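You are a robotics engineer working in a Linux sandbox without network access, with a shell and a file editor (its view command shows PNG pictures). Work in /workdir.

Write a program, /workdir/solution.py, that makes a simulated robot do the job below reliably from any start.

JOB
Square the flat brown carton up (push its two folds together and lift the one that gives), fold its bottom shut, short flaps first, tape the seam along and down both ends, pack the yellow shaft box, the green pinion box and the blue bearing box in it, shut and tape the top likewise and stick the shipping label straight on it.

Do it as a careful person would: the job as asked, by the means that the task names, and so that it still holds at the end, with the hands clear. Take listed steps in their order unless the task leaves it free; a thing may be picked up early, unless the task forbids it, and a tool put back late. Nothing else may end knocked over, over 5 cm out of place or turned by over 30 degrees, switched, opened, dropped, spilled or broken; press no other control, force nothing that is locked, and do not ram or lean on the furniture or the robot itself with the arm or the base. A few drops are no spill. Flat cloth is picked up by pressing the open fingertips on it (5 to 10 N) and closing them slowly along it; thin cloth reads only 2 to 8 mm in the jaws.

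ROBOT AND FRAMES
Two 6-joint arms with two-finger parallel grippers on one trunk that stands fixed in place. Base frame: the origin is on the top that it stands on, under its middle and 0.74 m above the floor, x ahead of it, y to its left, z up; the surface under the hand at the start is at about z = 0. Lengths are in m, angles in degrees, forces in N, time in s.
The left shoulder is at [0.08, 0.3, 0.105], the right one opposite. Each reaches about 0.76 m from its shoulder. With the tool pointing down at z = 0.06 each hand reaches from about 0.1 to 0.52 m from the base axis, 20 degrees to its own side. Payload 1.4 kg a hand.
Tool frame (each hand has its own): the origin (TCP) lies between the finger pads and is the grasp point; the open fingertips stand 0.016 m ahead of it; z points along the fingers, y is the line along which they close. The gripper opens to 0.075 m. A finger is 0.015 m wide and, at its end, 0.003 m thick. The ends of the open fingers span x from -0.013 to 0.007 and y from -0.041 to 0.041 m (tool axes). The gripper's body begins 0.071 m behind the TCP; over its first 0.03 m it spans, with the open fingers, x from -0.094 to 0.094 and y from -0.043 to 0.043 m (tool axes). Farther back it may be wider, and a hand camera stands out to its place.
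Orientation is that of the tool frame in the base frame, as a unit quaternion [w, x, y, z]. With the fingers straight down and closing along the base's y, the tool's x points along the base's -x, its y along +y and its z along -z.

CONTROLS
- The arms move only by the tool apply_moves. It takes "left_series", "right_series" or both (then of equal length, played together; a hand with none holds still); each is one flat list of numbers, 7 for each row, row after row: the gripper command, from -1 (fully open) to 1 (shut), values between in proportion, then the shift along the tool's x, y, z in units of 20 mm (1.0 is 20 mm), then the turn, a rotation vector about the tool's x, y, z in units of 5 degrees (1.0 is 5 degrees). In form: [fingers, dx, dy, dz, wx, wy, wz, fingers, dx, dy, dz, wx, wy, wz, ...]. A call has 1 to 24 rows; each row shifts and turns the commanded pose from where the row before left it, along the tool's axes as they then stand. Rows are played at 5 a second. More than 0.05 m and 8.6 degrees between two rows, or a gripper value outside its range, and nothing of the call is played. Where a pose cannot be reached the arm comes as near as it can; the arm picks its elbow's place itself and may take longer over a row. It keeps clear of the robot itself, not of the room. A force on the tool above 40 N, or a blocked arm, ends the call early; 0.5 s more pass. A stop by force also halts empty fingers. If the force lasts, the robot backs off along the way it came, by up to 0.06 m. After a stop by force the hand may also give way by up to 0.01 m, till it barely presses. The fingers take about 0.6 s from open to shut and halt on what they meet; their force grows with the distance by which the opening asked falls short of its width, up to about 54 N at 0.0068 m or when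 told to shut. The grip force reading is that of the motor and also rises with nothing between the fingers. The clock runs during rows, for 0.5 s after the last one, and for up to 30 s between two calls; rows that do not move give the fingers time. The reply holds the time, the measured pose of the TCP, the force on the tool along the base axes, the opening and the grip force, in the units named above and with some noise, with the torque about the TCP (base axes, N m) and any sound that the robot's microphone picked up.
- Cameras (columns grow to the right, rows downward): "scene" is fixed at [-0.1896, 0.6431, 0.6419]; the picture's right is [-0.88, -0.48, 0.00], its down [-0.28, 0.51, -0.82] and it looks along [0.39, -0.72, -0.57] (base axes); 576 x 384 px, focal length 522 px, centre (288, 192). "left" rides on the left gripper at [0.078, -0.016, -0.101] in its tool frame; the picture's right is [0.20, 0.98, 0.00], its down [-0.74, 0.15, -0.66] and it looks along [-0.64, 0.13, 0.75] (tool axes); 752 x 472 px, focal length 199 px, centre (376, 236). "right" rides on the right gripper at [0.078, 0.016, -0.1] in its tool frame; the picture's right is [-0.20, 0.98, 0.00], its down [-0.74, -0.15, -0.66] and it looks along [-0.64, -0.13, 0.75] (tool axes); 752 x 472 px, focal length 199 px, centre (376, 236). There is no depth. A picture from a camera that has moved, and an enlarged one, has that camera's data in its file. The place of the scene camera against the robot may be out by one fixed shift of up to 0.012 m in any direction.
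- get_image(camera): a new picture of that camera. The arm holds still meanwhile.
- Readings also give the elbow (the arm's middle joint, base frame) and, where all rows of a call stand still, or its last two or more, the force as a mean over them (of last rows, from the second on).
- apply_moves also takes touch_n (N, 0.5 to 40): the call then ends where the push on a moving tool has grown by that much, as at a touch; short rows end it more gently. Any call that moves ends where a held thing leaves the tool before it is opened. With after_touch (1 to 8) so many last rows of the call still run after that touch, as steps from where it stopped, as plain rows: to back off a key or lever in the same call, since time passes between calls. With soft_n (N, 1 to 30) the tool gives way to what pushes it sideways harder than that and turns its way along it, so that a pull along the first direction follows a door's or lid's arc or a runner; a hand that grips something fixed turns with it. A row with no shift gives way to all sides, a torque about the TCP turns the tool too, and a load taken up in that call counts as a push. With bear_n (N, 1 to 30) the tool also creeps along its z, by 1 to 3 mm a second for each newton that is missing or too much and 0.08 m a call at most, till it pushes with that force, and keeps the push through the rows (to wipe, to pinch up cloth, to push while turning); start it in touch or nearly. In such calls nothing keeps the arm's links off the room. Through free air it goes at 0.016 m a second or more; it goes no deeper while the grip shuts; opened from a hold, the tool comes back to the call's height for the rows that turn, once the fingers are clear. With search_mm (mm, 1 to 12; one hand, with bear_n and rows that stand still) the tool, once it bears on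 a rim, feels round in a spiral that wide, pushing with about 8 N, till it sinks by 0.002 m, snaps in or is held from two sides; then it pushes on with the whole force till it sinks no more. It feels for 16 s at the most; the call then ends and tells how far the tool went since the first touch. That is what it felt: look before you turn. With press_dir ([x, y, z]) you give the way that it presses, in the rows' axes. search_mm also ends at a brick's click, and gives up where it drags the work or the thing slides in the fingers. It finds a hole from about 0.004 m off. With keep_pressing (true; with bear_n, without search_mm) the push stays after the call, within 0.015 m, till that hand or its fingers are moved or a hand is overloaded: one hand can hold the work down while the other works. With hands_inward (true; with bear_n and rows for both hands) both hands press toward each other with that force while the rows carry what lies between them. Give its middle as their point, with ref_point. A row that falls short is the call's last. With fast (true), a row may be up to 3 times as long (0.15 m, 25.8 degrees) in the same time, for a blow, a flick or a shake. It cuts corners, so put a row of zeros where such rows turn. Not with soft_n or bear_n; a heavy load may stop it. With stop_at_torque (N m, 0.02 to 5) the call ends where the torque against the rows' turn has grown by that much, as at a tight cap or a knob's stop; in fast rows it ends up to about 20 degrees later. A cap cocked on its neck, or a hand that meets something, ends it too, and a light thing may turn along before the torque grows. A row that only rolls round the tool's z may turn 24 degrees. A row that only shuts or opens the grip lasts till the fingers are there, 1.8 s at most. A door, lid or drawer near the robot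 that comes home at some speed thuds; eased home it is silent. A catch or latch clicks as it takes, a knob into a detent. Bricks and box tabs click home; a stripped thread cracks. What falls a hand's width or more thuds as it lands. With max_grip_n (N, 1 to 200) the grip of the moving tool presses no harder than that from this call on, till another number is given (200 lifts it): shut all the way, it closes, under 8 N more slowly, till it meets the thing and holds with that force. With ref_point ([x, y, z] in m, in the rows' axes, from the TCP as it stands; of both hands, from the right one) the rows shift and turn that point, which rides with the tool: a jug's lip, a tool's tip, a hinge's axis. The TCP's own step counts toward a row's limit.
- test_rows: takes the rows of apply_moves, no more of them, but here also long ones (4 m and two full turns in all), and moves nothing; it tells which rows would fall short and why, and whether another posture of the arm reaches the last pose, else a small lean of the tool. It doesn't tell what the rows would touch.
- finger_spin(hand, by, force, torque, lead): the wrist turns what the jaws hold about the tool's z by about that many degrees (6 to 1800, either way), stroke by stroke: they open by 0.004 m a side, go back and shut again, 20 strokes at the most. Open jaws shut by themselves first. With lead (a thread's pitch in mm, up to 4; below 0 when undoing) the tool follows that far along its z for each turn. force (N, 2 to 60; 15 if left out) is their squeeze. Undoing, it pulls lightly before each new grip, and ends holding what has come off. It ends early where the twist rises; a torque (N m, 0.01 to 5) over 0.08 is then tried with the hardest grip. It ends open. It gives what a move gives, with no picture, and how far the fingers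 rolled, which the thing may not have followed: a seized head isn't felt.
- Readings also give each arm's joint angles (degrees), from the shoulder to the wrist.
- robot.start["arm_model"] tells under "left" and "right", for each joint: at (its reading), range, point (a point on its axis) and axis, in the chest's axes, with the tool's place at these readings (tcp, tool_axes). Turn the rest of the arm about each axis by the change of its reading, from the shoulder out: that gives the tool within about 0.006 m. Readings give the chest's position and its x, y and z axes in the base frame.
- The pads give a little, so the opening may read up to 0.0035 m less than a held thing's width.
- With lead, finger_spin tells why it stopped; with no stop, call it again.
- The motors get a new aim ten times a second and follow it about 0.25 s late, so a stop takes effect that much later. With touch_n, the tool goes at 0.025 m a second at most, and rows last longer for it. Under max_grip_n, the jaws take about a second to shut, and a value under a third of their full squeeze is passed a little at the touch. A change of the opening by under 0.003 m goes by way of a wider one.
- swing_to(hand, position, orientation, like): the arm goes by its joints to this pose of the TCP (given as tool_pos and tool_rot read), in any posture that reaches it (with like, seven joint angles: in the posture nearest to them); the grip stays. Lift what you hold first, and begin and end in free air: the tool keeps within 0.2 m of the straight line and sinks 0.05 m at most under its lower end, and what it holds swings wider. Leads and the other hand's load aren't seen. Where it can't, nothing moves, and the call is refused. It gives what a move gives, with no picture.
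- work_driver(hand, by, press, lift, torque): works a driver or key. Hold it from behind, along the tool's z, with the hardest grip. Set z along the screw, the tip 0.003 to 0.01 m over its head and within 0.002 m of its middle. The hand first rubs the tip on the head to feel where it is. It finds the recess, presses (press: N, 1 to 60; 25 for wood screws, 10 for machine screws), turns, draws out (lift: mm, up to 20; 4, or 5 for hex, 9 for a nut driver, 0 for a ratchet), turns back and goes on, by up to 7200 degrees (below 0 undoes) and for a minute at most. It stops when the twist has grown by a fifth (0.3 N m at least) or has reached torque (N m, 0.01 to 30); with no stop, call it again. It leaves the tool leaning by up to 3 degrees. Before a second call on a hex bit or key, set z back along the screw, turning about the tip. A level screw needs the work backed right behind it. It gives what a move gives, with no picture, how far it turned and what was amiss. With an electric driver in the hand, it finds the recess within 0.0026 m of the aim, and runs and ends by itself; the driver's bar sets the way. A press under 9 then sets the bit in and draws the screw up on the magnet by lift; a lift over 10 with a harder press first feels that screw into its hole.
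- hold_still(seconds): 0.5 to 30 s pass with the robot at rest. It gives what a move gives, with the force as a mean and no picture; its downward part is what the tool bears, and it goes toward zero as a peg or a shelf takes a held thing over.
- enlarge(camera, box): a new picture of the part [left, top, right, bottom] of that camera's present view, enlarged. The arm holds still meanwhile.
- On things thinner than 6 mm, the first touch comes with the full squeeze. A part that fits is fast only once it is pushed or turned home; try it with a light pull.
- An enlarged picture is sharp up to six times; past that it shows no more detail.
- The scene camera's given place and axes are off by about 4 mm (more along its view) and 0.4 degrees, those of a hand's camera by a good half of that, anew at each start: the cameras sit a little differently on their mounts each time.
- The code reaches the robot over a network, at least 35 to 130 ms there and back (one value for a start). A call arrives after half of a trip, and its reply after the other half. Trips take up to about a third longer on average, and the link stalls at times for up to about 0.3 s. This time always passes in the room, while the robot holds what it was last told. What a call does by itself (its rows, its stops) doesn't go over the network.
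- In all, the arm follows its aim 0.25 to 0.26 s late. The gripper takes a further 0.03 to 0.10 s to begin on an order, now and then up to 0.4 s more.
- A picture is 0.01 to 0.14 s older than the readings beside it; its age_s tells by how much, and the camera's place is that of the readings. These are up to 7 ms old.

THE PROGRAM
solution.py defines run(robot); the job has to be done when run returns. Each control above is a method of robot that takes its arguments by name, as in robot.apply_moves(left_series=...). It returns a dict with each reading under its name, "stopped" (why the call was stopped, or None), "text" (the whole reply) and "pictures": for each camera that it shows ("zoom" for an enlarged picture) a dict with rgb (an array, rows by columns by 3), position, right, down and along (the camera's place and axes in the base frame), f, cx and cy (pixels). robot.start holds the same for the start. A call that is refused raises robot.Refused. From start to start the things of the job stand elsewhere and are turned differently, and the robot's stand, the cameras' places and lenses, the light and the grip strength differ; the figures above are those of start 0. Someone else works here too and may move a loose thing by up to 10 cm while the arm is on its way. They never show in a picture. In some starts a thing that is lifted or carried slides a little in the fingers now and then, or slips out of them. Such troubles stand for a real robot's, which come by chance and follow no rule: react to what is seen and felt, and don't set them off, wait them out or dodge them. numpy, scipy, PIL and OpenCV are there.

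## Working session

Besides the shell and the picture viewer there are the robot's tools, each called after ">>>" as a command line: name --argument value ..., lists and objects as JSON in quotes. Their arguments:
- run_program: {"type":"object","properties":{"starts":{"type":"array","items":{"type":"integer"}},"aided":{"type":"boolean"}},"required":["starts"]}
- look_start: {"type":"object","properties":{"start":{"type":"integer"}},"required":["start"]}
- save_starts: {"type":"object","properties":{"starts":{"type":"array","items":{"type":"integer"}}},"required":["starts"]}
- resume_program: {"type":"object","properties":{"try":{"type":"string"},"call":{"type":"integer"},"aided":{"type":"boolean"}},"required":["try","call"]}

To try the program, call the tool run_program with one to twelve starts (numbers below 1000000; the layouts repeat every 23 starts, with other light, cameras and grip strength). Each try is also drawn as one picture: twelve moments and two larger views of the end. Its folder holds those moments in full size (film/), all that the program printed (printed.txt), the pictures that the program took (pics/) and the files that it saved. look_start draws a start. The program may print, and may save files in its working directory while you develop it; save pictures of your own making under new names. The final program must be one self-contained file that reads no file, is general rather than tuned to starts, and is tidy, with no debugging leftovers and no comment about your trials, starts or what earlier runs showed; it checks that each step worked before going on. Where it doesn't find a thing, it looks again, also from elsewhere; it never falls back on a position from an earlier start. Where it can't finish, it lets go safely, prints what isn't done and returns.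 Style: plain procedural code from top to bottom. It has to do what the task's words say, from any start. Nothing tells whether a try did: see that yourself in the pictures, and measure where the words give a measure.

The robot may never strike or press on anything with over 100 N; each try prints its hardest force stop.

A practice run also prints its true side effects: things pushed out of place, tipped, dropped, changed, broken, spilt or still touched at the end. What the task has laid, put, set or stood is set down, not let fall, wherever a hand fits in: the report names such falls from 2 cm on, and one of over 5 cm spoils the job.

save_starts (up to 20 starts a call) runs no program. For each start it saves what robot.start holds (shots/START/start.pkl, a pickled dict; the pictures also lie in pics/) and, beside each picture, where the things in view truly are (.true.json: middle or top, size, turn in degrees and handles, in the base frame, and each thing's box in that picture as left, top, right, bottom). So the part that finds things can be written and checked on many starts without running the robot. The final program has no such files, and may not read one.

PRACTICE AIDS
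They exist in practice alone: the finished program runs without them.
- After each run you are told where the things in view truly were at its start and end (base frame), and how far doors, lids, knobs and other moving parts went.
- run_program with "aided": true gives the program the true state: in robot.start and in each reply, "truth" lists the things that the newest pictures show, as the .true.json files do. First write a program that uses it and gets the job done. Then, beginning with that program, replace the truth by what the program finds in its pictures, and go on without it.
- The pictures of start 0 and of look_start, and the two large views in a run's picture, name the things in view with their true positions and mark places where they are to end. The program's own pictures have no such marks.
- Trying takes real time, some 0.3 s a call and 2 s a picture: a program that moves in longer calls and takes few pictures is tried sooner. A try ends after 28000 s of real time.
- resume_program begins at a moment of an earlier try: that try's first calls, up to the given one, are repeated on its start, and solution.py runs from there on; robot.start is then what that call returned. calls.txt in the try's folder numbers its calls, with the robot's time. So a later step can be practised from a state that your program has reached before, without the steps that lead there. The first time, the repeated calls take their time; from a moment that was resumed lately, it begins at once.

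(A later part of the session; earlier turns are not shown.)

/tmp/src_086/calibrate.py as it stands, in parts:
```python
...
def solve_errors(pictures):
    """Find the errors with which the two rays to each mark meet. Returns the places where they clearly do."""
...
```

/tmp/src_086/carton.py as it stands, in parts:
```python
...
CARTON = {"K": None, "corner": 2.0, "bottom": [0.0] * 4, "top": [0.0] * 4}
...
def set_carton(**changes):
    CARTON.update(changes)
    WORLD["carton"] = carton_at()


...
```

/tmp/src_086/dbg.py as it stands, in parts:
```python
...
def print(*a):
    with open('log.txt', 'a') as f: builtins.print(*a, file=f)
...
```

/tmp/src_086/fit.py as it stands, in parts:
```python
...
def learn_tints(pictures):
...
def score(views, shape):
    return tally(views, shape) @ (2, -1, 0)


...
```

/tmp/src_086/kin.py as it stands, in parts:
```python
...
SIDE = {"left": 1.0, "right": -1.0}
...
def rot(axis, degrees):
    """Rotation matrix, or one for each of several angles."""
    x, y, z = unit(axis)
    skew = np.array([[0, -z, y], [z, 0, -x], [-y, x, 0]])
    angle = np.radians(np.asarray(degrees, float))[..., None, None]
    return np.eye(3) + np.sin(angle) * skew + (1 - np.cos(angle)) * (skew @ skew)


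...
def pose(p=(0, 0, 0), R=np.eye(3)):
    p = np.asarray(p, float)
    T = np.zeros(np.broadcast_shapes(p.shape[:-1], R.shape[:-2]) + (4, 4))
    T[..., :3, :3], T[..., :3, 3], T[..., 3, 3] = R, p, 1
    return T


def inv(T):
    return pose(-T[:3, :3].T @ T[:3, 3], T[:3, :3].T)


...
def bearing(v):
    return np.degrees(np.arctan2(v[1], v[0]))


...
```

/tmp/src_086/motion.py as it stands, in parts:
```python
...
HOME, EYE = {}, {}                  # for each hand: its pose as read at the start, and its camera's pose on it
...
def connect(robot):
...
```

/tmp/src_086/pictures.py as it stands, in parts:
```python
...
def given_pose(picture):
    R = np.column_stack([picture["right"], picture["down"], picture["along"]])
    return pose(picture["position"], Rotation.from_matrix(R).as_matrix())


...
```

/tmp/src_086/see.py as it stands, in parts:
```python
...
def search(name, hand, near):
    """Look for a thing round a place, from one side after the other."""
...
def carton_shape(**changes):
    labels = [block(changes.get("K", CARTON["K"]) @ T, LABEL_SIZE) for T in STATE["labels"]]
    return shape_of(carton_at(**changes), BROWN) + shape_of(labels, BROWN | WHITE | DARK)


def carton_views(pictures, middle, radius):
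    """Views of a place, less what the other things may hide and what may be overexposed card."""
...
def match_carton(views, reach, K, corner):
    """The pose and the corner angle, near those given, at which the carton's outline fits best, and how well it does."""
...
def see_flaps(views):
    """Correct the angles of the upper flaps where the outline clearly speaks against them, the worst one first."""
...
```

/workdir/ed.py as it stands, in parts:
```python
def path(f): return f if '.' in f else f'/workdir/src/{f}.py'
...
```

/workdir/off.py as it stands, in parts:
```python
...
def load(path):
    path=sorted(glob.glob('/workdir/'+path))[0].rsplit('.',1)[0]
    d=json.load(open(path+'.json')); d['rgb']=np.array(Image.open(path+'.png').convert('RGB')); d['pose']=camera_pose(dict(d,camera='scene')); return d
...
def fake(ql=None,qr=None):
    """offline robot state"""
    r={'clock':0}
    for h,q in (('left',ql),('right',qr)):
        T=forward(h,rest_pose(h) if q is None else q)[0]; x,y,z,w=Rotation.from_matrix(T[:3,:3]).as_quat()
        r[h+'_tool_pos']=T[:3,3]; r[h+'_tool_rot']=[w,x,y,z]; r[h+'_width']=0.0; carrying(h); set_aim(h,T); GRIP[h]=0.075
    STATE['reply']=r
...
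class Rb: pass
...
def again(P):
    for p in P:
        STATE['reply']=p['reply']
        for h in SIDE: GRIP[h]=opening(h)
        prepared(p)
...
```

View /workdir/v/a.png

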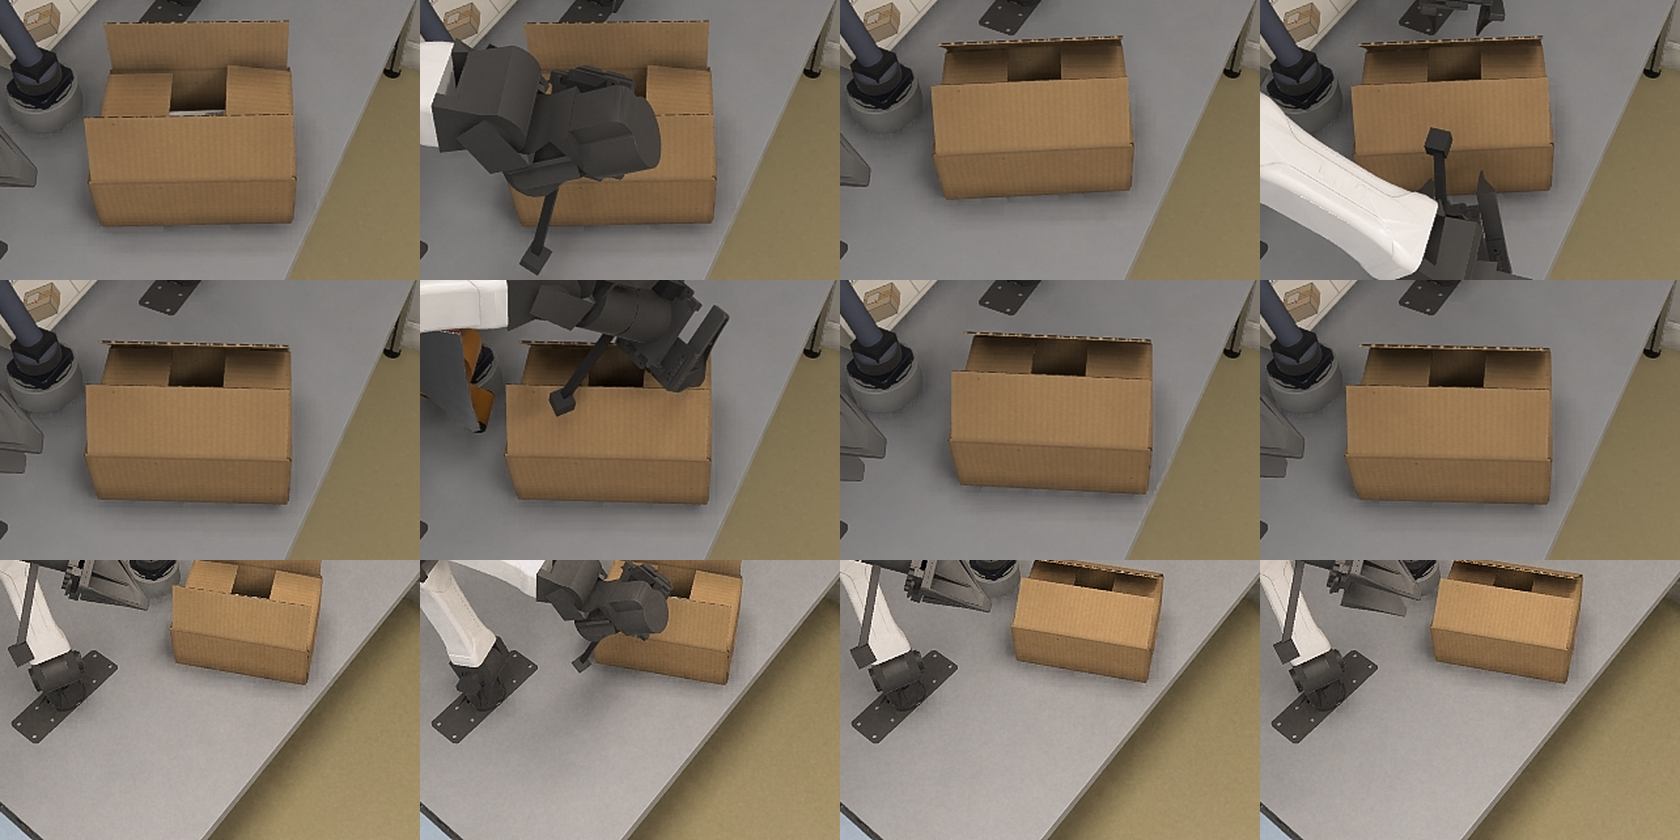

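```bash
cd /workdir && cat > longflaps.py <<'E'
import re,glob,sys
import numpy as np
for run in sys.argv[1:]:
  for f in sorted(glob.glob(f'runs/{run}_*/log.txt')):
    L=[l for l in open(f).read().splitlines() if 'K[' in l and 'yaw' in l and 'up+z' in l and ' t[' in l]
    for a,b,c in zip(L,L[1:],L[2:]):
        t=[int(v.strip('?')) for v in re.search(r' t\[(.*?)\]',b).group(1).split(',')]
        if 'bent' in b and 'free' in c and 'held' not in a:
            K=lambda l:np.array([float(v) for v in re.search(r'K\[(.*?)\]',l).group(1).split()])
            d=1000*(K(b)-K(a))
            s=int(f.split('start')[1].split('/')[0])
            if np.abs(d).max()>4 or min(t)<85 or s%23 in (18,19): print(f.split('/')[1],s%23,d[:2].round(),re.search(r't\[.*?\]',a).group(0),re.search(r't\[.*?\]',b).group(0),re.sub(r' +',' ',re.sub(r'([lr])\[[^]]*\] e\[',r'\1[',b.split('|')[0]))[:130])
E
python3 longflaps.py 079 080 082 083 084; grep -n "def sh" -A16 src/dbg.py | cut -c1-260
```

```text
079_start115 0 [-1.  6.] t[85,-1,88,23] t[90,89,90,90] [804s/1382] bent: l[10 -10 25] 5d F[0 0 4] r[15 27 45] 12d F[0 0 11] 
079_start118 3 [0. 5.] t[91,20,86,-1] t[91,90,90,86] [693s/1166] bent: l[2 -13 26] 6d F[0 0 5] r[20 26 52] 12d F[0 0 9] 
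079_start120 5 [-2.  7.] t[91,22,84,-2] t[91,90,90,90] [647s/1130] bent: l[3 -6 18] 3d F[0 4 9] r[16 28 46] 12d F[0 0 10] 
079_start134 19 [-1.  6.] t[92,22,85,-1] t[92,90,90,90] [734s/1279] bent: l[1 -10 18] 4d F[-1 3 7] r[14 22 44] 11d F[1 0 11] 
082_start161 0 [0. 5.] t[83,-0,89,24] t[90,90,90,90] [809s/1357] bent: l[4 -10 21] 5d F[0 0 5] r[14 25 43] 12d F[1 0 10] 
082_start163 2 [ 0. 10.] t[84,0,89,21] t[90,87,90,90] [762s/1348] bent: l[4 -7 25] 5d F[1 1 5] r[26 30 48] 13d F[1 0 11] 
082_start164 3 [-2.  8.] t[92,23,84,-2] t[92,90,90,90] [850s/1518] bent: l[5 -9 20] 4d F[0 2 7] r[17 29 48] 13d F[1 0 11] 
082_start168 7 [-3. 12.] t[92,21,83,7] t[92,90,90,90] [806s/1468] bent: l[1 1 18] 2d F[-1 6 10] r[19 29 49] 13d F[0 0 10] 
082_start179 18 [0. 2.] t[90,20,86,-1] t[90,90,90,88] [648s/1154] bent: l[1 -13 22] 5d F[0 0 5] r[13 22 47] 11d F[0 0 10] 
082_start180 19 [1. 0.] t[92,21,88,-0] t[92,90,90,90] [656s/1160] bent: l[3 -10 18] 4d F[0 1 5] r[17 26 48] 11d F[0 -1 10] 
082_start202 18 [-1.  2.] t[90,23,87,-1] t[90,90,90,90] [638s/1196] bent: l[6 -13 23] 5d F[-2 1 6] r[15 24 45] 11d F[1 0 11] 
083_start175 14 [-1.  7.] t[89,22,84,-1] t[90,90,90,90] [660s/1242] bent: l[5 -10 21] 5d F[0 1 6] r[14 25 48] 11d F[0 -1 10] 
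083_start203 19 [-1.  1.] t[92,22,87,-2] t[92,90,90,85] [680s/1274] bent: l[4 -17 26] 7d F[1 0 5] r[18 22 48] 12d F[0 0 11] 
083_start208 1 [-2.  6.] t[89,21,85,0] t[90,90,90,90] [686s/1233] bent: l[6 -3 19] 3d F[-1 4 11] r[20 27 47] 13d F[0 0 11] 
084_start229 22 [-2.  8.] t[89,21,82,-0] t[90,90,90,90] [703s/1270] bent: l[6 -6 22] 4d F[0 3 7] r[18 27 46] 12d F[0 0 10] 
084_start232 2 [-1.  5.] t[84,1,88,20] t[90,90,90,90] [703s/1271] bent: l[7 -8 22] 5d F[0 0 4] r[19 28 46] 12d F[1 0 11] 
084_start235 5 [-1.  8.] t[91,22,84,-1] t[91,90,90,90] [790s/1491] bent: l[5 -9 19] 4d F[0 2 7] r[27 34 57] 15d F[0 -1 11] 
59:def sh(tag, hands=('left','right'), things=True):
60-    r = STATE['reply']
61-    s = f"[{r['clock']:.0f}s/{time.time()-T0:.0f}] {tag}:"
62-    for h in hands:
63-        s += f" {h[0]}{np.round(at(tool(h),TIP),3)} e{np.round(lag(h)*1000).astype(int)} {gap(tool(h),AIM[h])[1]:.0f}d F{np.round(force(h)).astype(int)}" + (f" w{opening(h):.4f}" if abs(opening(h)-GRIP[h])>0.001 else '')
64-    print(re.sub(r' +', ' ', s + (' | ' + cs() if things and truth() else '')).replace('[ ','['))
65-def zoom(p, size=0.5):
66-    sc = STATE.get('scene0')
67-    if sc is None:
68-        sc = STATE['robot'].start['pictures'].get('scene')
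69-        sc = dict(sc, pose=camera_pose(dict(sc,camera='scene'))) if sc else take('scene')
70-        STATE['scene0'] = sc
71-    u, v = project(sc, p); w = size / 2 * sc['f'] / np.linalg.norm(sc['pose'][:3,3] - p); w = min(w, 288); h = w * 2 / 3
72-    u = np.clip(u, w, 576 - w); v = np.clip(v, h, 384 - h)
73-    return take('scene', [u - w, v - h, u + w, v + h])
74-def tp(p, head=0, tilt=0, roll=0):
75-    return pose(p, pointing(head, tilt, roll))
```

```bash
cd /workdir && cat >> off.py <<'E'
def final_run(run):
    """pictures of a run of the final program, by file number, with the calibration redone"""
    import shutil
    s=int(run.split('start')[1]); d=f'/workdir/runs/{run}/pics/'; fake(); r=Rb()
    r.start=pickle.load(open(f'/workdir/shots/{s}/start.pkl','rb')); connect(r)
    reply={k:v for k,v in r.start.items() if k!='pictures'}; P={}
    for f in sorted(glob.glob(d+'*.png'),key=lambda f:int(os.path.basename(f).split('_')[0])):
        n,c=os.path.basename(f)[:-4].split('_'); n=int(n)
        if n==0: continue
        p=dict(json.load(open(f[:-3]+'json')),camera=c.replace('zoom','scene'),file=f)
        if c in SIDE:
            T=given_pose(p)@inv(EYE[c]); x,y,z,w=Rotation.from_matrix(T[:3,:3]).as_quat(); reply=dict(reply,**{c+'_tool_pos':T[:3,3],c+'_tool_rot':[w,x,y,z]})
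            if n-1 in P: P[n-1]['reply']=reply
        p['reply']=reply; P[n]=p
    def get(n):
        p=dict(P[n],rgb=np.array(Image.open(P[n]['file']).convert('RGB'))); again([p]); return p
    first=[get(n) for n in list(P)[:22]]; solve_errors(first); again(first); learn_tints(first+[get(list(P)[22])])
    return get
E
cat > /tmp/a.py <<'E'
exec(open('off.py').read())
s=int(sys.argv[1]); get=final_run(f'086_start{s}')
for n in map(int,sys.argv[2:]):
    set_carton(K=pose((0.25,0,0.052),rot(Z,25)),corner=90,bottom=[90]*4,top=[88,50,88,50])
    views=carton_views([get(n),get(n+1)],CARTON['K'][:3,3],0.28)
    alike,found=match_carton(views,0.02,CARTON['K'],90); set_carton(**found); print(n,round(alike,2),CARTON['K'][:3,3],round(bearing(CARTON['K'][:3,0])))
    m0=score(views,carton_shape())
    for k in (1,3): print('  flap',k,{a:round(100*score(views,carton_shape(top=[a if i==k else o for i,o in enumerate(CARTON['top'])]))/m0-100,1) for a in (0,25,30,35,40,45,55)})
    see_flaps(views); print('  ',CARTON['top'])
E
```

```text
(no output)
```

>>> save_starts --starts '[248,249]'

```text
shots/248: start.pkl, pics/000_scene.true.json, pics/000_right.true.json, pics/000_left.true.json
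shots/249: start.pkl, pics/000_scene.true.json, pics/000_right.true.json, pics/000_left.true.json
```

```bash
cd /workdir && python3 /tmp/a.py 248 478 491 532 545 583 642 | sed 's/np.float64//g'; python3 /tmp/a.py 249 447 489| sed 's/np.float64//g'
```

```text
   calibration 4756 0.76 [-0.1 -0.  -0.  -2.5  2.2  0.4] [ 0.   0.1  0.  -2.3  3.2  2.3]
   calibration 4578 0.8 [ 0.1  0.1  0.1  2.6 -0.8  0.4] [-0.   0.1  0.   0.5  0.4 -0.8]Traceback (most recent call last):
  File "/tmp/a.py", line 5, in <module>
    views=carton_views([get(n),get(n+1)],CARTON['K'][:3,3],0.28)
  File "<string>", line 194, in carton_views
  File "<string>", line 62, in painted
  File "<string>", line 56, in hulls
    return _nx.concatenate(arrs, 0, dtype=dtype, casting=casting)
           ~~~~~~~~~~~~~~~^^^^^^^^^^^^^^^^^^^^^^^^^^^^^^^^^^^^^^^
ValueError: need at least one array to concatenate
Traceback (most recent call last):
  File "/tmp/a.py", line 5, in <module>
    views=carton_views([get(n),get(n+1)],CARTON['K'][:3,3],0.28)
  File "<string>", line 194, in carton_views
  File "<string>", line 62, in painted
  File "<string>", line 56, in hulls
ValueError: need at least one array to concatenate
```

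```bash
cd /workdir && sed -i "s/^s=int(sys.argv\[1\]); get=final_run(f'086_start{s}')/&; put(LABEL,flat_pose(0.09,0.58,90,0.075)); put(GUN,flat_pose(0.25,0.52,-82,0.029))/" /tmp/a.py; python3 /tmp/a.py 248 478 491 532 545 583 642 | sed 's/np.float64//g'; python3 /tmp/a.py 249 447 489| sed 's/np.float64//g'; cat astride.py; python3 astride.py 084 | tail -30
```

```text
   calibration 4756 0.76 [-0.1 -0.  -0.  -2.5  2.2  0.4] [ 0.   0.1  0.  -2.3  3.2  2.3]
478 0.89 [0.2312 0.0381 0.053 ] 30
  flap 1 {0: (-5.8), 25: (-2.1), 30: (-1.1), 35: (0.1), 40: (1.4), 45: (1.3), 55: (-1.8)}
  flap 3 {0: (-9.3), 25: (-1.2), 30: (0.8), 35: (2.8), 40: (3.5), 45: (1.7), 55: (-0.7)}
   [88, 50, 88, 50]
491 0.89 [0.2499 0.0053 0.053 ] 25
  flap 1 {0: (-8.3), 25: (-3.3), 30: (-1.8), 35: (-0.4), 40: (1.4), 45: (1.7), 55: (-1.7)}
  flap 3 {0: (-8.2), 25: (-1.2), 30: (0.6), 35: (2.2), 40: (3.4), 45: (1.6), 55: (-1.6)}
   [88, 50, 88, 50]
532 0.89 [0.2662 0.0318 0.053 ] 23
  flap 1 {0: (-9.1), 25: (-5.5), 30: (-4.0), 35: (-2.5), 40: (-0.9), 45: (0.9), 55: (-1.6)}
  flap 3 {0: (-8.7), 25: (-1.1), 30: (0.9), 35: (2.9), 40: (3.7), 45: (1.8), 55: (-1.5)}
   [88, 50, 88, 50]
545 0.89 [0.2514 0.0047 0.053 ] 25
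  flap 1 {0: (-9.8), 25: (-4.9), 30: (-3.5), 35: (-2.0), 40: (-0.4), 45: (1.4), 55: (-1.9)}
  flap 3 {0: (-8.1), 25: (-1.0), 30: (0.6), 35: (2.6), 40: (3.3), 45: (1.5), 55: (-1.5)}
   [88, 50, 88, 50]
583 0.88 [0.2695 0.006  0.053 ] 27
  flap 1 {0: (-14.4), 25: (-9.4), 30: (-7.9), 35: (-6.2), 40: (-4.2), 45: (-2.2), 55: (1.1)}
  flap 3 {0: (-4.3), 25: (3.7), 30: (5.3), 35: (5.5), 40: (3.8), 45: (1.8), 55: (-1.8)}
      flaps [88, 50, 88, 50] [88, 50, 88, 25] 3.7
   [88, 50, 88, 25]
642 0.89 [ 0.2685 -0.0016  0.053 ] 20
  flap 1 {0: (-15.5), 25: (-9.9), 30: (-8.2), 35: (-6.6), 40: (-4.6), 45: (-2.2), 55: (1.9)}
  flap 3 {0: (-12.2), 25: (-4.8), 30: (-2.8), 35: (-0.9), 40: (1.3), 45: (1.8), 55: (-1.9)}
   [88, 50, 88, 50]
   calibration 4578 0.8 [ 0.1  0.1  0.1  2.6 -0.8  0.4] [-0.   0.1  0.   0.5  0.4 -0.8]
447 0.93 [0.2399 0.0036 0.053 ] 25
  flap 1 {0: (-12.2), 25: (-8.3), 30: (-6.9), 35: (-5.4), 40: (-3.5), 45: (-1.7), 55: (-1.6)}
  flap 3 {0: (-16.9), 25: (-10.2), 30: (-8.5), 35: (-6.3), 40: (-4.2), 45: (-2.2), 55: (1.7)}
   [88, 50, 88, 50]
489 0.92 [0.2395 0.0014 0.053 ] 24
  flap 1 {0: (-12.6), 25: (-8.4), 30: (-7.0), 35: (-5.3), 40: (-3.5), 45: (-1.6), 55: (-2.0)}
  flap 3 {0: (-17.2), 25: (-10.2), 30: (-8.3), 35: (-6.5), 40: (-4.2), 45: (-2.2), 55: (1.8)}
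   [88, 50, 88, 50]
exec(open('/workdir/off.py').read())
import re
for pat in sys.argv[1:]:
  A=[]
  for d in sorted(glob.glob(f'runs/{pat}_*')):
    L=open(d+'/log.txt').read().splitlines(); R=pickle.load(open(d+'/rec.pkl','rb'))
    before=None
    for i,l in enumerate(L):
        f=re.search(r'K\[(.*?)\] yaw(\S+) up([+-])z.* b\[(.*?)\] t\[(.*?)\]',l)
        if not f: continue
        st=([float(x) for x in f[1].split()],wrap(float(f[2]),180),[float(x.strip('?')) for x in (f[4] if f[3]=='-' else f[5]).split(',')[1::2]])
        if before and ' hold: ' in l and 'w0.00' not in l:
            t=int(re.match(r'\[(\d+)s',l)[1]); S=flat_pose(*before[0][:2],before[1],before[0][2]+0.053)
            rs=[r for r in R if r[0]=='right' and t-12<r[1]<t+0.6 and abs(at(inv(S),at(r[2],TIP))[2]-0.075)<0.02]
            if rs:
                r=rs[-1]; aim=at(inv(S),at(r[2],TIP)); p=at(inv(S),at(r[3],TIP)); bf=at(inv(S),at(r[3],[(0.005,0.04,0.016),(0.005,-0.04,0.016)]))
                mv=at(inv(S),st[0])
                A.append([*(1000*(p-aim)),*(1000*bf[0]),*(1000*bf[1]),*before[2],1000*mv[0],1000*mv[1],*st[2]])
                if min(st[2])<88 or abs(mv[1])>0.005 or pat=='082': print(d[5:],f[3],re.search(r'option right (\d+)',L[i-1]+L[i-2]+L[i-3])[1],np.round(A[-1]).astype(int))
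        before=st
  A=np.array(A)
  for k,n in enumerate('lagx lagy lagz bx by bz fx fy fz f1 f3 mvx mvy'.split()): print('  ',n,np.percentile(A[:,k],[0,5,25,50,75,95,100]).round(0))
084_start217 - 183 [  0  -1   0  51  28  65 103 -33  63  48  46  -2  -2  88  86]
084_start218 + 183 [  0  -3   9  47  23  73  99 -38  73  52  51   0  -1  87  89]
084_start223 - 183 [  0   0   2  49  25  65 100 -36  65  46  49   0  -2  86  87]
084_start230 + 183 [  1  -1   7  54  26  71 106 -35  72  52  53   1  -1  88  87]
   lagx [-7. -7. -3. -2.  0.  1.  2.]
   lagy [-5. -4. -1. -0.  2.  6.  6.]
   lagz [-2. -2.  1.  4.  6.  8.  9.]
   bx [39. 41. 46. 48. 51. 52. 54.]
   by [23. 23. 25. 28. 30. 32. 33.]
   bz [62. 62. 65. 67. 70. 72. 73.]
   fx [ 91.  94.  98. 100. 101. 103. 106.]
   fy [-40. -38. -36. -34. -31. -28. -28.]
   fz [62. 62. 65. 67. 69. 72. 73.]
   f1 [46. 47. 50. 52. 52. 53. 90.]
   f3 [46. 47. 50. 52. 52. 53. 90.]
   mvx [-2. -2. -0. -0.  0.  0.  1.]
   mvy [-5. -4. -2. -1.  0.  0.  0.]
```

```bash
cd /workdir && ls && wc -l src/*.py && cmp solution.py final_086.py && echo same
```

```text
astride.py
blocked.py
cal.py
cal058.pkl
costs.py
dr.sh
dry.py
ed.py
exp
final.sh
final_086.py
fitarm.py
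fitk.py
heard.py
holds.py
lg.sh
longflaps.py
mk.sh
off.py
parts.txt
pics
pr.sh
replan.py
runs
sheet.py
shots
solution.py
sq.py
src
start0
sum.sh
t.py
tl.sh
v
    40 src/aid.py
    90 src/calibrate.py
   210 src/carton.py
   131 src/dbg.py
    28 src/dbgtail.py
   132 src/fit.py
   175 src/kin.py
   108 src/label.py
    73 src/main.py
   458 src/motion.py
    92 src/pictures.py
    67 src/room.py
   300 src/see.py
   130 src/shapes.py
   329 src/steps.py
   297 src/tape.py
  2660 total
same
```

```bash
cd /workdir && cat src/steps.py
```

```text
# ---------------------------------------------------------------- the small boxes

def box_holds(name, tilts):
    """The tool's poses from above, in a box's frame, that take it across its width, and the cost of each."""
    length, _, height = BOXES[name]
    reach = (length - 0.053) / 2 if length > 0.07 else 0.014
    turn, tilt, along = grid(range(0, 360, 180 if length > 0.07 else 90), tilts, np.linspace(-reach, reach, 5) if len(tilts) > 1 else 0)
    level = np.maximum(0.005 + np.abs(tilt) / 9000, height - 0.024) - height / 2
    return placing(np.outer(along, X) + np.outer(level, Z), pointing(turn, tilt, 0)), np.abs(tilt) / 150 + 8 * (along / length) ** 2


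def box_balls(name, held):
    length, width, height = BOXES[name]
    ends = np.array([length - height, 0, 0]) / 2
    rows = [string_of(-ends + y * Y, ends + y * Y, 0.55 * height, 3) for y in ((height - width) / 2, (width - height) / 2)]
    return carried(held, np.vstack(rows))


def choose_hold(name, places, tilts):
    """How to hold a box, and at which of some places it can then be set down."""
    hand, (holds, cost) = STATE["packer"], box_holds(name, tilts)
    starts, ends = PLACE[name] @ holds, np.array(places)[:, None] @ holds
    cost = cost + awkwardness(hand, np.stack([starts, shifted(starts, 0.04 * Z)], 1), GRIP[hand], [carton_at()] * 2, but=("carton", name))
    cost = cost + awkwardness(hand, ends.reshape(-1, 1, 4, 4), BOXES[name][1], [carton_at()], but=("carton", name)).reshape(len(places), -1)
    for k in np.argsort(cost.min(0)):
        print("   pick", name, k, cost[:, k].min().round(2)) if cost[:, k].min() < 6 else 0  # DBG
        if cost[:, k].min() < 6 and allowed(hand, [raised(hand, starts[k], 0.06), starts[k]]):
            return holds[k], places[cost[:, k].argmin()]
    raise NoRoom(f"the hand can't get at the {name}")


def pick_box(name, places, tilts):
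    """Take a box so that it can be set down at one of the places. Returns that place and the tool's pose on the box."""
    hand, (length, width, _) = STATE["packer"], BOXES[name]
    GRIP[hand] = min(0.075, width + 0.024)
    for _ in range(4):
        held, place = choose_hold(name, places, tilts)
        planned = PLACE[name] @ held
        travel(hand, raised(hand, planned, 0.06))
        if still_there(name, hand):
            break
    else:
        raise Trouble(f"the {name} can't be made out")
    alike = PLACE[name] @ pose(R=rot(Z, range(0, 360, 180 if length > 0.07 else 90)))
    hold = min(alike @ held, key=lambda T: gap(T, planned)[1])
    go(hand, [shifted(hold, 0.035 * Z), hold], 0.08)
    jaws(hand, 0.0, max_grip_n=30)
    if abs(opening(hand) - width) > 0.008:
        raise Slipped(f"the {name} is not in the fingers")
    carrying(hand, box_balls(name, inv(held)))
    STATE["picked"] = name, hold @ inv(held), held
    del WORLD[name]
    go(hand, raised(hand, hold, 0.06))
    return place, held


def lost(name, hand):
    """Open the hand that has missed or lost a thing, and find that again."""
    below = tool(hand)[:3, 3] * (1, 1, 0)
    carrying(hand)
    set_aim(hand, tool(hand))
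    jaws(hand, 0.075)
    if AIM[hand][2, 3] < 0.07:
        go(hand, raised(hand, AIM[hand], 0.06))
    search(name, hand, below)


def set_box_down(name, place, held, over=0.05, slide=np.zeros(3)):
    """Come down from a height, at last along the box's own lean, slide a bit and let go."""
    hand, end, lean = STATE["packer"], place @ held, place[:3, 2] * (1, 1, 0)
    way = [raised(hand, shifted(end, min(height - 0.012, 0.05) * lean - slide), height) for height in np.linspace(over, 0.012, 1 + int(over / 0.03))]
    travel(hand, way[0])
    if over > HEIGHT:
        carton_stayed()
    if go(hand, way[1:], 0.1) and tool(hand)[2, 3] > end[2, 3] + 0.02:
        go(hand, way[0])
        raise Trouble(f"the {name} met something on its way down")
    sh("low", [hand])  # DBG
    go(hand, shifted(end, -0.002 * Z), 0.04)
    jaws(hand, BOXES[name][1] + 0.01)
    carrying(hand)
    put(name, place)
    go(hand, way[::-1])


def move_box(name, places, tilts, *descent):
    """Carry a box to one of the places."""
    hand = STATE["packer"]
    for _ in range(4):
        try:
            set_box_down(name, *pick_box(name, places, tilts), *descent)
            print("   set", name, PLACE[name][:3, 3].round(3), {k: v for k, v in truth().get(name, {}).items() if k in ("centre", "yaw", "tilt")})  # DBG
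            return
        except Slipped:
            lost(name, hand)
    raise Trouble(f"the {name} could not be moved")


# For each box: its place along and across the carton, its lean, the fingers' tilt, and how far it slides along the floor.
PACKING = ((0.045, 0.046, 10, 13, 0.028), (0.085, -0.03, -13, 34, 0.03), (0.018, -0.03, -13, 13, 0.0))


def outline(T, size):
    x, y = grid(np.linspace(-0.5, 0.5, 7) * size[0], np.linspace(-0.5, 0.5, 3) * size[1])
    return carried(T, np.column_stack([x, y, 0 * x, 0 * x]))


def draw_out(name):
    """Slide a box that the open fingers can't get at into the open, under the shut fingertips."""
    hand, size, top = STATE["packer"], BOXES[name], at(PLACE[name], BOXES[name][2] / 2 * Z)
    ways = heading(bearing((0.28, 0.25 * SIDE[hand], 0) - top) + np.arange(-60, 61, 15))
    around = things(name) + [foot_plate(hand), block(pose(), (0.1, 0.1, 0.1)), block(STATE["edge"] @ pose(0.1 * X), (0.2, 3, 3))]
    way = max(ways, key=lambda way: sum(min(0.03, off_blocks(outline(shifted(PLACE[name], far * way), size), around)) for far in (0.01, 0.03, 0.05)))
    options = touching(top, pointing(*grid(range(0, 360, 20), range(10, 61, 10), range(-90, 181, 45))), -Z, 0.0)
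    track = best_option(hand, shifted(options[:, None], np.outer((0.03, 0, 0, 0.03), Z) + np.outer((0, 0, 0.05, 0.05), way)), 0.0, but=[name])
    GRIP[hand] = 0.0
    travel(hand, track[0])
    track = shifted(track, feel(hand, track[1], -Z))
    go(hand, [*(pressing(hand, T, (at(T, TIP), -4 * Z + 2 * way)) for T in track[1:3]), *track[2:]], 0.05)
    search(name, hand, top)


def set_aside(name):
    """Move a box to a free spot in front of the packing arm."""
    side, size = SIDE[STATE["packer"]], BOXES[name]
    xs, yaws = ((0.255,), (0, 180)) if size[0] > 0.07 else ((0.215, 0.287, 0.36), (0, 90, 180, 270))
    spots = [flat_pose(x, side * y, yaw, size[2] / 2) for x, y, yaw in zip(*grid(xs, (0.23, 0.308, 0.345, 0.38), yaws))]
    spots = [T for T in spots if (inv(STATE["edge"]) @ T)[0, 3] < -0.022]
    room = np.array([min(0.014, off_blocks(outline(T, size), things(name))) + 0.1 * side * T[1, 3] for T in spots])
    how = [T for T, r in zip(spots, room) if r > room.max() - 0.002], np.linspace(-30, 30, 9)
    try:
        move_box(name, *how)
    except NoRoom:
        draw_out(name)
        move_box(name, *how)


def floor_frame():
    return seam_frame() @ pose((CARD - HEIGHT) * Z)


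def is_packed(name):
    return np.all(np.abs(at(inv(floor_frame()), PLACE[name][:3, 3]))[:2] < (LENGTH / 2, WIDTH / 2))


def look_inside():
    """Make sure that each box shows in the carton. Glare may hide its colour from one side, but not from all."""
    hand, floor, missing = STATE["packer"], floor_frame(), list(BOXES)
    inside = at(floor, np.stack(np.meshgrid(np.arange(-0.115, 0.115, 0.002), np.arange(-0.08, 0.08, 0.002), 0.025), -1)[:, :, 0])
    for eye in ((0, 0, 0.36), (-0.07, 0, 0.3), (0.1, 0.04, 0.3), (0.08, -0.05, 0.3), (-0.04, 0.07, 0.3)):
        colours = sampled(look(hand, at(floor, eye), floor[:3, 3]), inside)["colours"]
        shares = {name: np.count_nonzero(colours & LOOKS[name][1][0][1]) * 0.002 ** 2 / np.prod(BOXES[name][:2]) for name in BOXES}
        print("   inside", np.round(list(shares.values()), 2))  # DBG
        missing = [name for name in missing if shares[name] < 0.1]
        if not missing:
            return
    for name in missing:
        search(name, hand, floor[:3, 3])
        if not is_packed(name):
            STATE["packed"].remove(name)
            raise Trouble(f"the {name} is not in the carton")
        del WORLD[name]


def pack():
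    """The long box goes along one wall and the two small ones along the other; the hand leans off the wall."""
    bring(level_pose(SEAM_HEADING))
    for name, (x, y, lean, tilt, slide) in zip(BOXES, PACKING):
        if name in STATE["packed"]:
            continue
        floor = floor_frame()
        place = floor @ pose((x, y, BOXES[name][2] / 2 + abs(lean) / 2500), rot(X, lean))
        how = place @ pose(R=rot(Z, range(0, 360, 180 if BOXES[name][0] > 0.07 else 90))), [tilt], 0.21, slide * floor[:3, 0]
        try:
            move_box(name, *how)
        except NoRoom:
            set_aside(name)
            move_box(name, *how)
        STATE["packed"].add(name)
        del WORLD[name]
    look_inside()


# ---------------------------------------------------------------- squaring the carton up

def lying_frame():
    """On the table under the wall that the carton lies on, x toward the fold that rises."""
    x, y, _ = carton_at()[1][0][:3, 3]
    return flat_pose(x, y, bearing(CARTON["K"][:3, 0]))


def fingertips_on(spots, towards, tilts, rolls):
    k, *angles = grid(range(len(spots[0])), towards, tilts, rolls)
    return placing(np.column_stack(spots)[k], pointing(*angles))


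def slide_flat(start, goal, holds, blocks_at=None):
    """Slide a flat thing to another pose under two fingertips. For each hand there are some poses on it to choose from."""
    path = np.array([blend(start, goal, s) for s in (0, 0, 0.25, 0.5, 0.75, 1, 1)])
    options, extra = {}, {}
    for hand, poses in holds.items():
        options[hand] = shifted(path @ poses[:, None], np.outer((0.03, 0, 0, 0, 0, 0, 0.03), Z))
        extra[hand], GRIP[hand] = 0.29 * np.arccos(-poses[:, 2, 2]) - np.linalg.norm(poses[:, :3] @ [*TIP, 1], axis=1), 0.0
    tracks = best_pair(options, 0.0, blocks_at and [blocks_at(T) for T in path], extra, ("carton", LEAFLET) if blocks_at else ("carton",))
    for hand in SIDE:
        travel(hand, tracks[hand][0])
    carton_stayed()
    for hand in SIDE:
        tracks[hand] = shifted(tracks[hand], feel(hand, tracks[hand][1], -Z))
    ways = {hand: unit(track[-1, :3, 3] - track[0, :3, 3]) for hand, track in tracks.items()}
    move({hand: [pressing(hand, T, (at(T, TIP), -6 * Z + 3 * ways[hand] * (k > 0))) for k, T in enumerate(track[1:-1])]
          for hand, track in tracks.items()}, 0.06)
    sh("dragged")  # DBG
    move({hand: track[-2:] for hand, track in tracks.items()})


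def short_of_feeder():
    """How far back the flat carton has to lie, so that the hand at its far fold stays clear of the label's feeder."""
    hand, along = STATE["pusher"], lying_pose()[:3, 0]
    T = placing(at(lying_pose(), (LENGTH / 2 + WIDTH + 0.017) * X) + 0.007 * Z, pointing(bearing(-along), 25, 90 * SIDE[hand]))
    gripper = np.vstack([finger_balls(0), palm_balls(hand)])
    return max(np.arange(0, 0.11, 0.015), key=lambda back: min(0.025, off_blocks(carried(shifted(T, -back * along), gripper), WORLD[LABEL])))


def draw_to_middle():
    """Slide the flat carton to where both hands reach its folds."""
    pusher, goal = STATE["pusher"], lying_pose() @ pose((0.005 - short_of_feeder()) * X, rot(X, 90))
    holds = {hand: fingertips_on(grid(along, (-0.03, 0.03), 0.013), range(0, 360, 20), (10, 20, 30, 40), range(-90, 91, 45))
             for hand, along in ((pusher, (0.11, 0.15, 0.19)), (OTHER[pusher], (-0.09, -0.06)))}
    for _ in range(5):
        C, before = lying_frame(), CARTON["K"]
        if gap(C, goal)[0] < 0.02 and gap(C, goal)[1] < 4:
            return
        slide_flat(C, goal, holds)
        set_carton(K=goal @ inv(C) @ before)
        see_carton((blend(before, CARTON["K"], 0.6), 2))
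    raise Trouble("the flat carton does not slide")


def sheared(corner):
    """The lying carton's pose at another corner angle."""
    return CARTON["K"] @ carton_walls(CARTON["corner"])[1][0] @ inv(carton_walls(corner)[1][0])


def set_on_fold(hand, T, along):
    """The flat carton only gives when the fingers' edge pushes on its upper layer. Returns the shift of T that gets it there."""
    down = feel(hand, shifted(T, 0.012 * along), -Z, 0.006, 0.024) + 0.006 * Z
    wanted = at(tool(hand), TIP)[2] + 0.0076
    for _ in range(4):
        shift = down + feel(hand, shifted(T, down), -along, 0.012, 0.04)
        go(hand, pressing(hand, shifted(T, shift), (at(T, TIP) + shift, -5 * along)), 0.06)
        miss = wanted - at(tool(hand), TIP)[2]
        print(f"   edge {10.1 - 1000 * miss:.1f}")  # DBG
        if abs(miss) < 0.0012:
            break
        down = down + 0.8 * miss * Z
    return shift


def push_folds_together(seconds):
    """Stop one fold with a hand, push the other one up and over, and hold the corners bent past square for a while.

    A carton that lies short of the work place is slid there on the way."""
    pusher, stopper = STATE["pusher"], OTHER[STATE["pusher"]]
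    C, corner = lying_frame(), CARTON["corner"]
    along, flat = C[:3, 0], corner < 15
    angles = np.array([2, 5, 10, 20, 32, 45, 60, 75, 90, 105, 118, 130])
    angles = angles if flat else np.array([corner - 10, corner - 5, *angles[angles > corner]])
    radius = WIDTH + (0.002 if flat else -0.008)
    folds = at(C, np.column_stack([LENGTH / 2 + radius * cos(angles), 0 * angles, CARD + radius * sin(angles)]))
    ways = unit(at(C, (-LENGTH / 2, 0, 0)) - folds)
    pushes = np.interp(angles, *(((2, 5, 10, 60, 90, 135), (5, 7, 10, 10, 7, 5)) if flat else ((corner, 135), (0, 5))))[:, None] * ways
    slide = flat * short_of_feeder() * along
    folds[-4:] += slide
    askew, tilt, lean, roll = grid((-10, 0, 10), np.arange(-10, 31, 5), np.arange(-30, 31, 10), (-90, 90))
    axes = rot(along, lean) @ pointing(bearing(-along) + askew, tilt, roll)
    options = placing((folds + 0.003 * along)[:, None], axes, TIP - 0.003 * Z)
    extra = [((tilt - np.interp(a, (10, 75), (25, 0))) / (6 + a / 4)) ** 2 + (lean / (10 + a)) ** 2 + (askew / 30) ** 2 for a in angles]
    track = options[range(len(angles)), best_track(pusher, shifted(options, 0.01 * (Z + along)), 0.0, extra)]
    stops = placing(at(C, (-0.133, 0, 0.002)), pointing(bearing(along) + np.array([5, 13]) * SIDE[stopper], [22, 46], 90 * SIDE[stopper]))

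    approach({stopper: [shifted(stops[0], 0.04 * Z - 0.01 * along)], pusher: [shifted(track[0], 0.012 * along + 0.04 * flat * Z)]})
    carton_stayed()
    stops = shifted(stops, feel(stopper, stops[0], -Z) - 0.004 * Z + np.outer((0, 1), slide))
    go(stopper, stops[0])
    if flat:
        track = shifted(track, set_on_fold(pusher, track[0], along))
    else:
        track[2:] = shifted(track[2:], -0.012 * along)
    pressed = np.array([pressing(pusher, T, (at(T, TIP), push)) for T, push in zip(track, pushes)])
    sh("in")  # DBG
    for k, T in enumerate(pressed[:-4]):
        go(pusher, T, 0.06)
        sh("up", [pusher])  # DBG
        if lag(pusher) @ along > 0.065:
            go(pusher, [*pressed[k::-1], shifted(track[0], 0.012 * along)], 0.06)
            raise Trouble("the flat carton does not give")
    # Fingers that are pushed along the table wedge against it, so they are raised for this.
    clear = [pressing(stopper, T, (at(T, TIP), 4 * flat * along)) for T in shifted(stops, 0.009 * Z)]
    move({pusher: pressed[[-5, -4, -4]], stopper: [*clear, stops[1]]}, 0.07)
    sh("90")  # DBG
    go(pusher, pressed[-3:], 0.1)
    pause(seconds)
    sh("136")  # DBG
    go(pusher, shifted(tool(pusher), np.outer((0, 0.04, 0.11), along) + np.outer((0, 0.04, 0.08), Z)), 0.06)
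    nudge(stopper, 0.05 * Z - 0.04 * along)
    others = [(sheared(angle), angle) for angle in (2, 50)]
    set_carton(K=shifted(sheared(85), slide - 0.01 * along), corner=85)
    see_carton(*others)
    sh("rest", [])  # DBG


def lying_pose():
    return pose(WORK, rot(Z, 90 * SIDE[STATE["pusher"]])) @ pose(0.03 * X, rot(X, -90))


def square_up():
    """The card springs back, but less each time that it is bent."""
    for _ in range(8):
        if CARTON["corner"] > 86:
            return
        if CARTON["corner"] < 15:
            draw_to_middle()
        elif gap(on_table(lying_pose()), sheared(90))[0] > 0.04 or gap(lying_pose(), CARTON["K"])[1] > 10:
            bring(lying_pose())
        push_folds_together(np.clip(0.6 * (84 - CARTON["corner"]), 0.5, 7))
    raise Trouble("the carton does not stay square")
```

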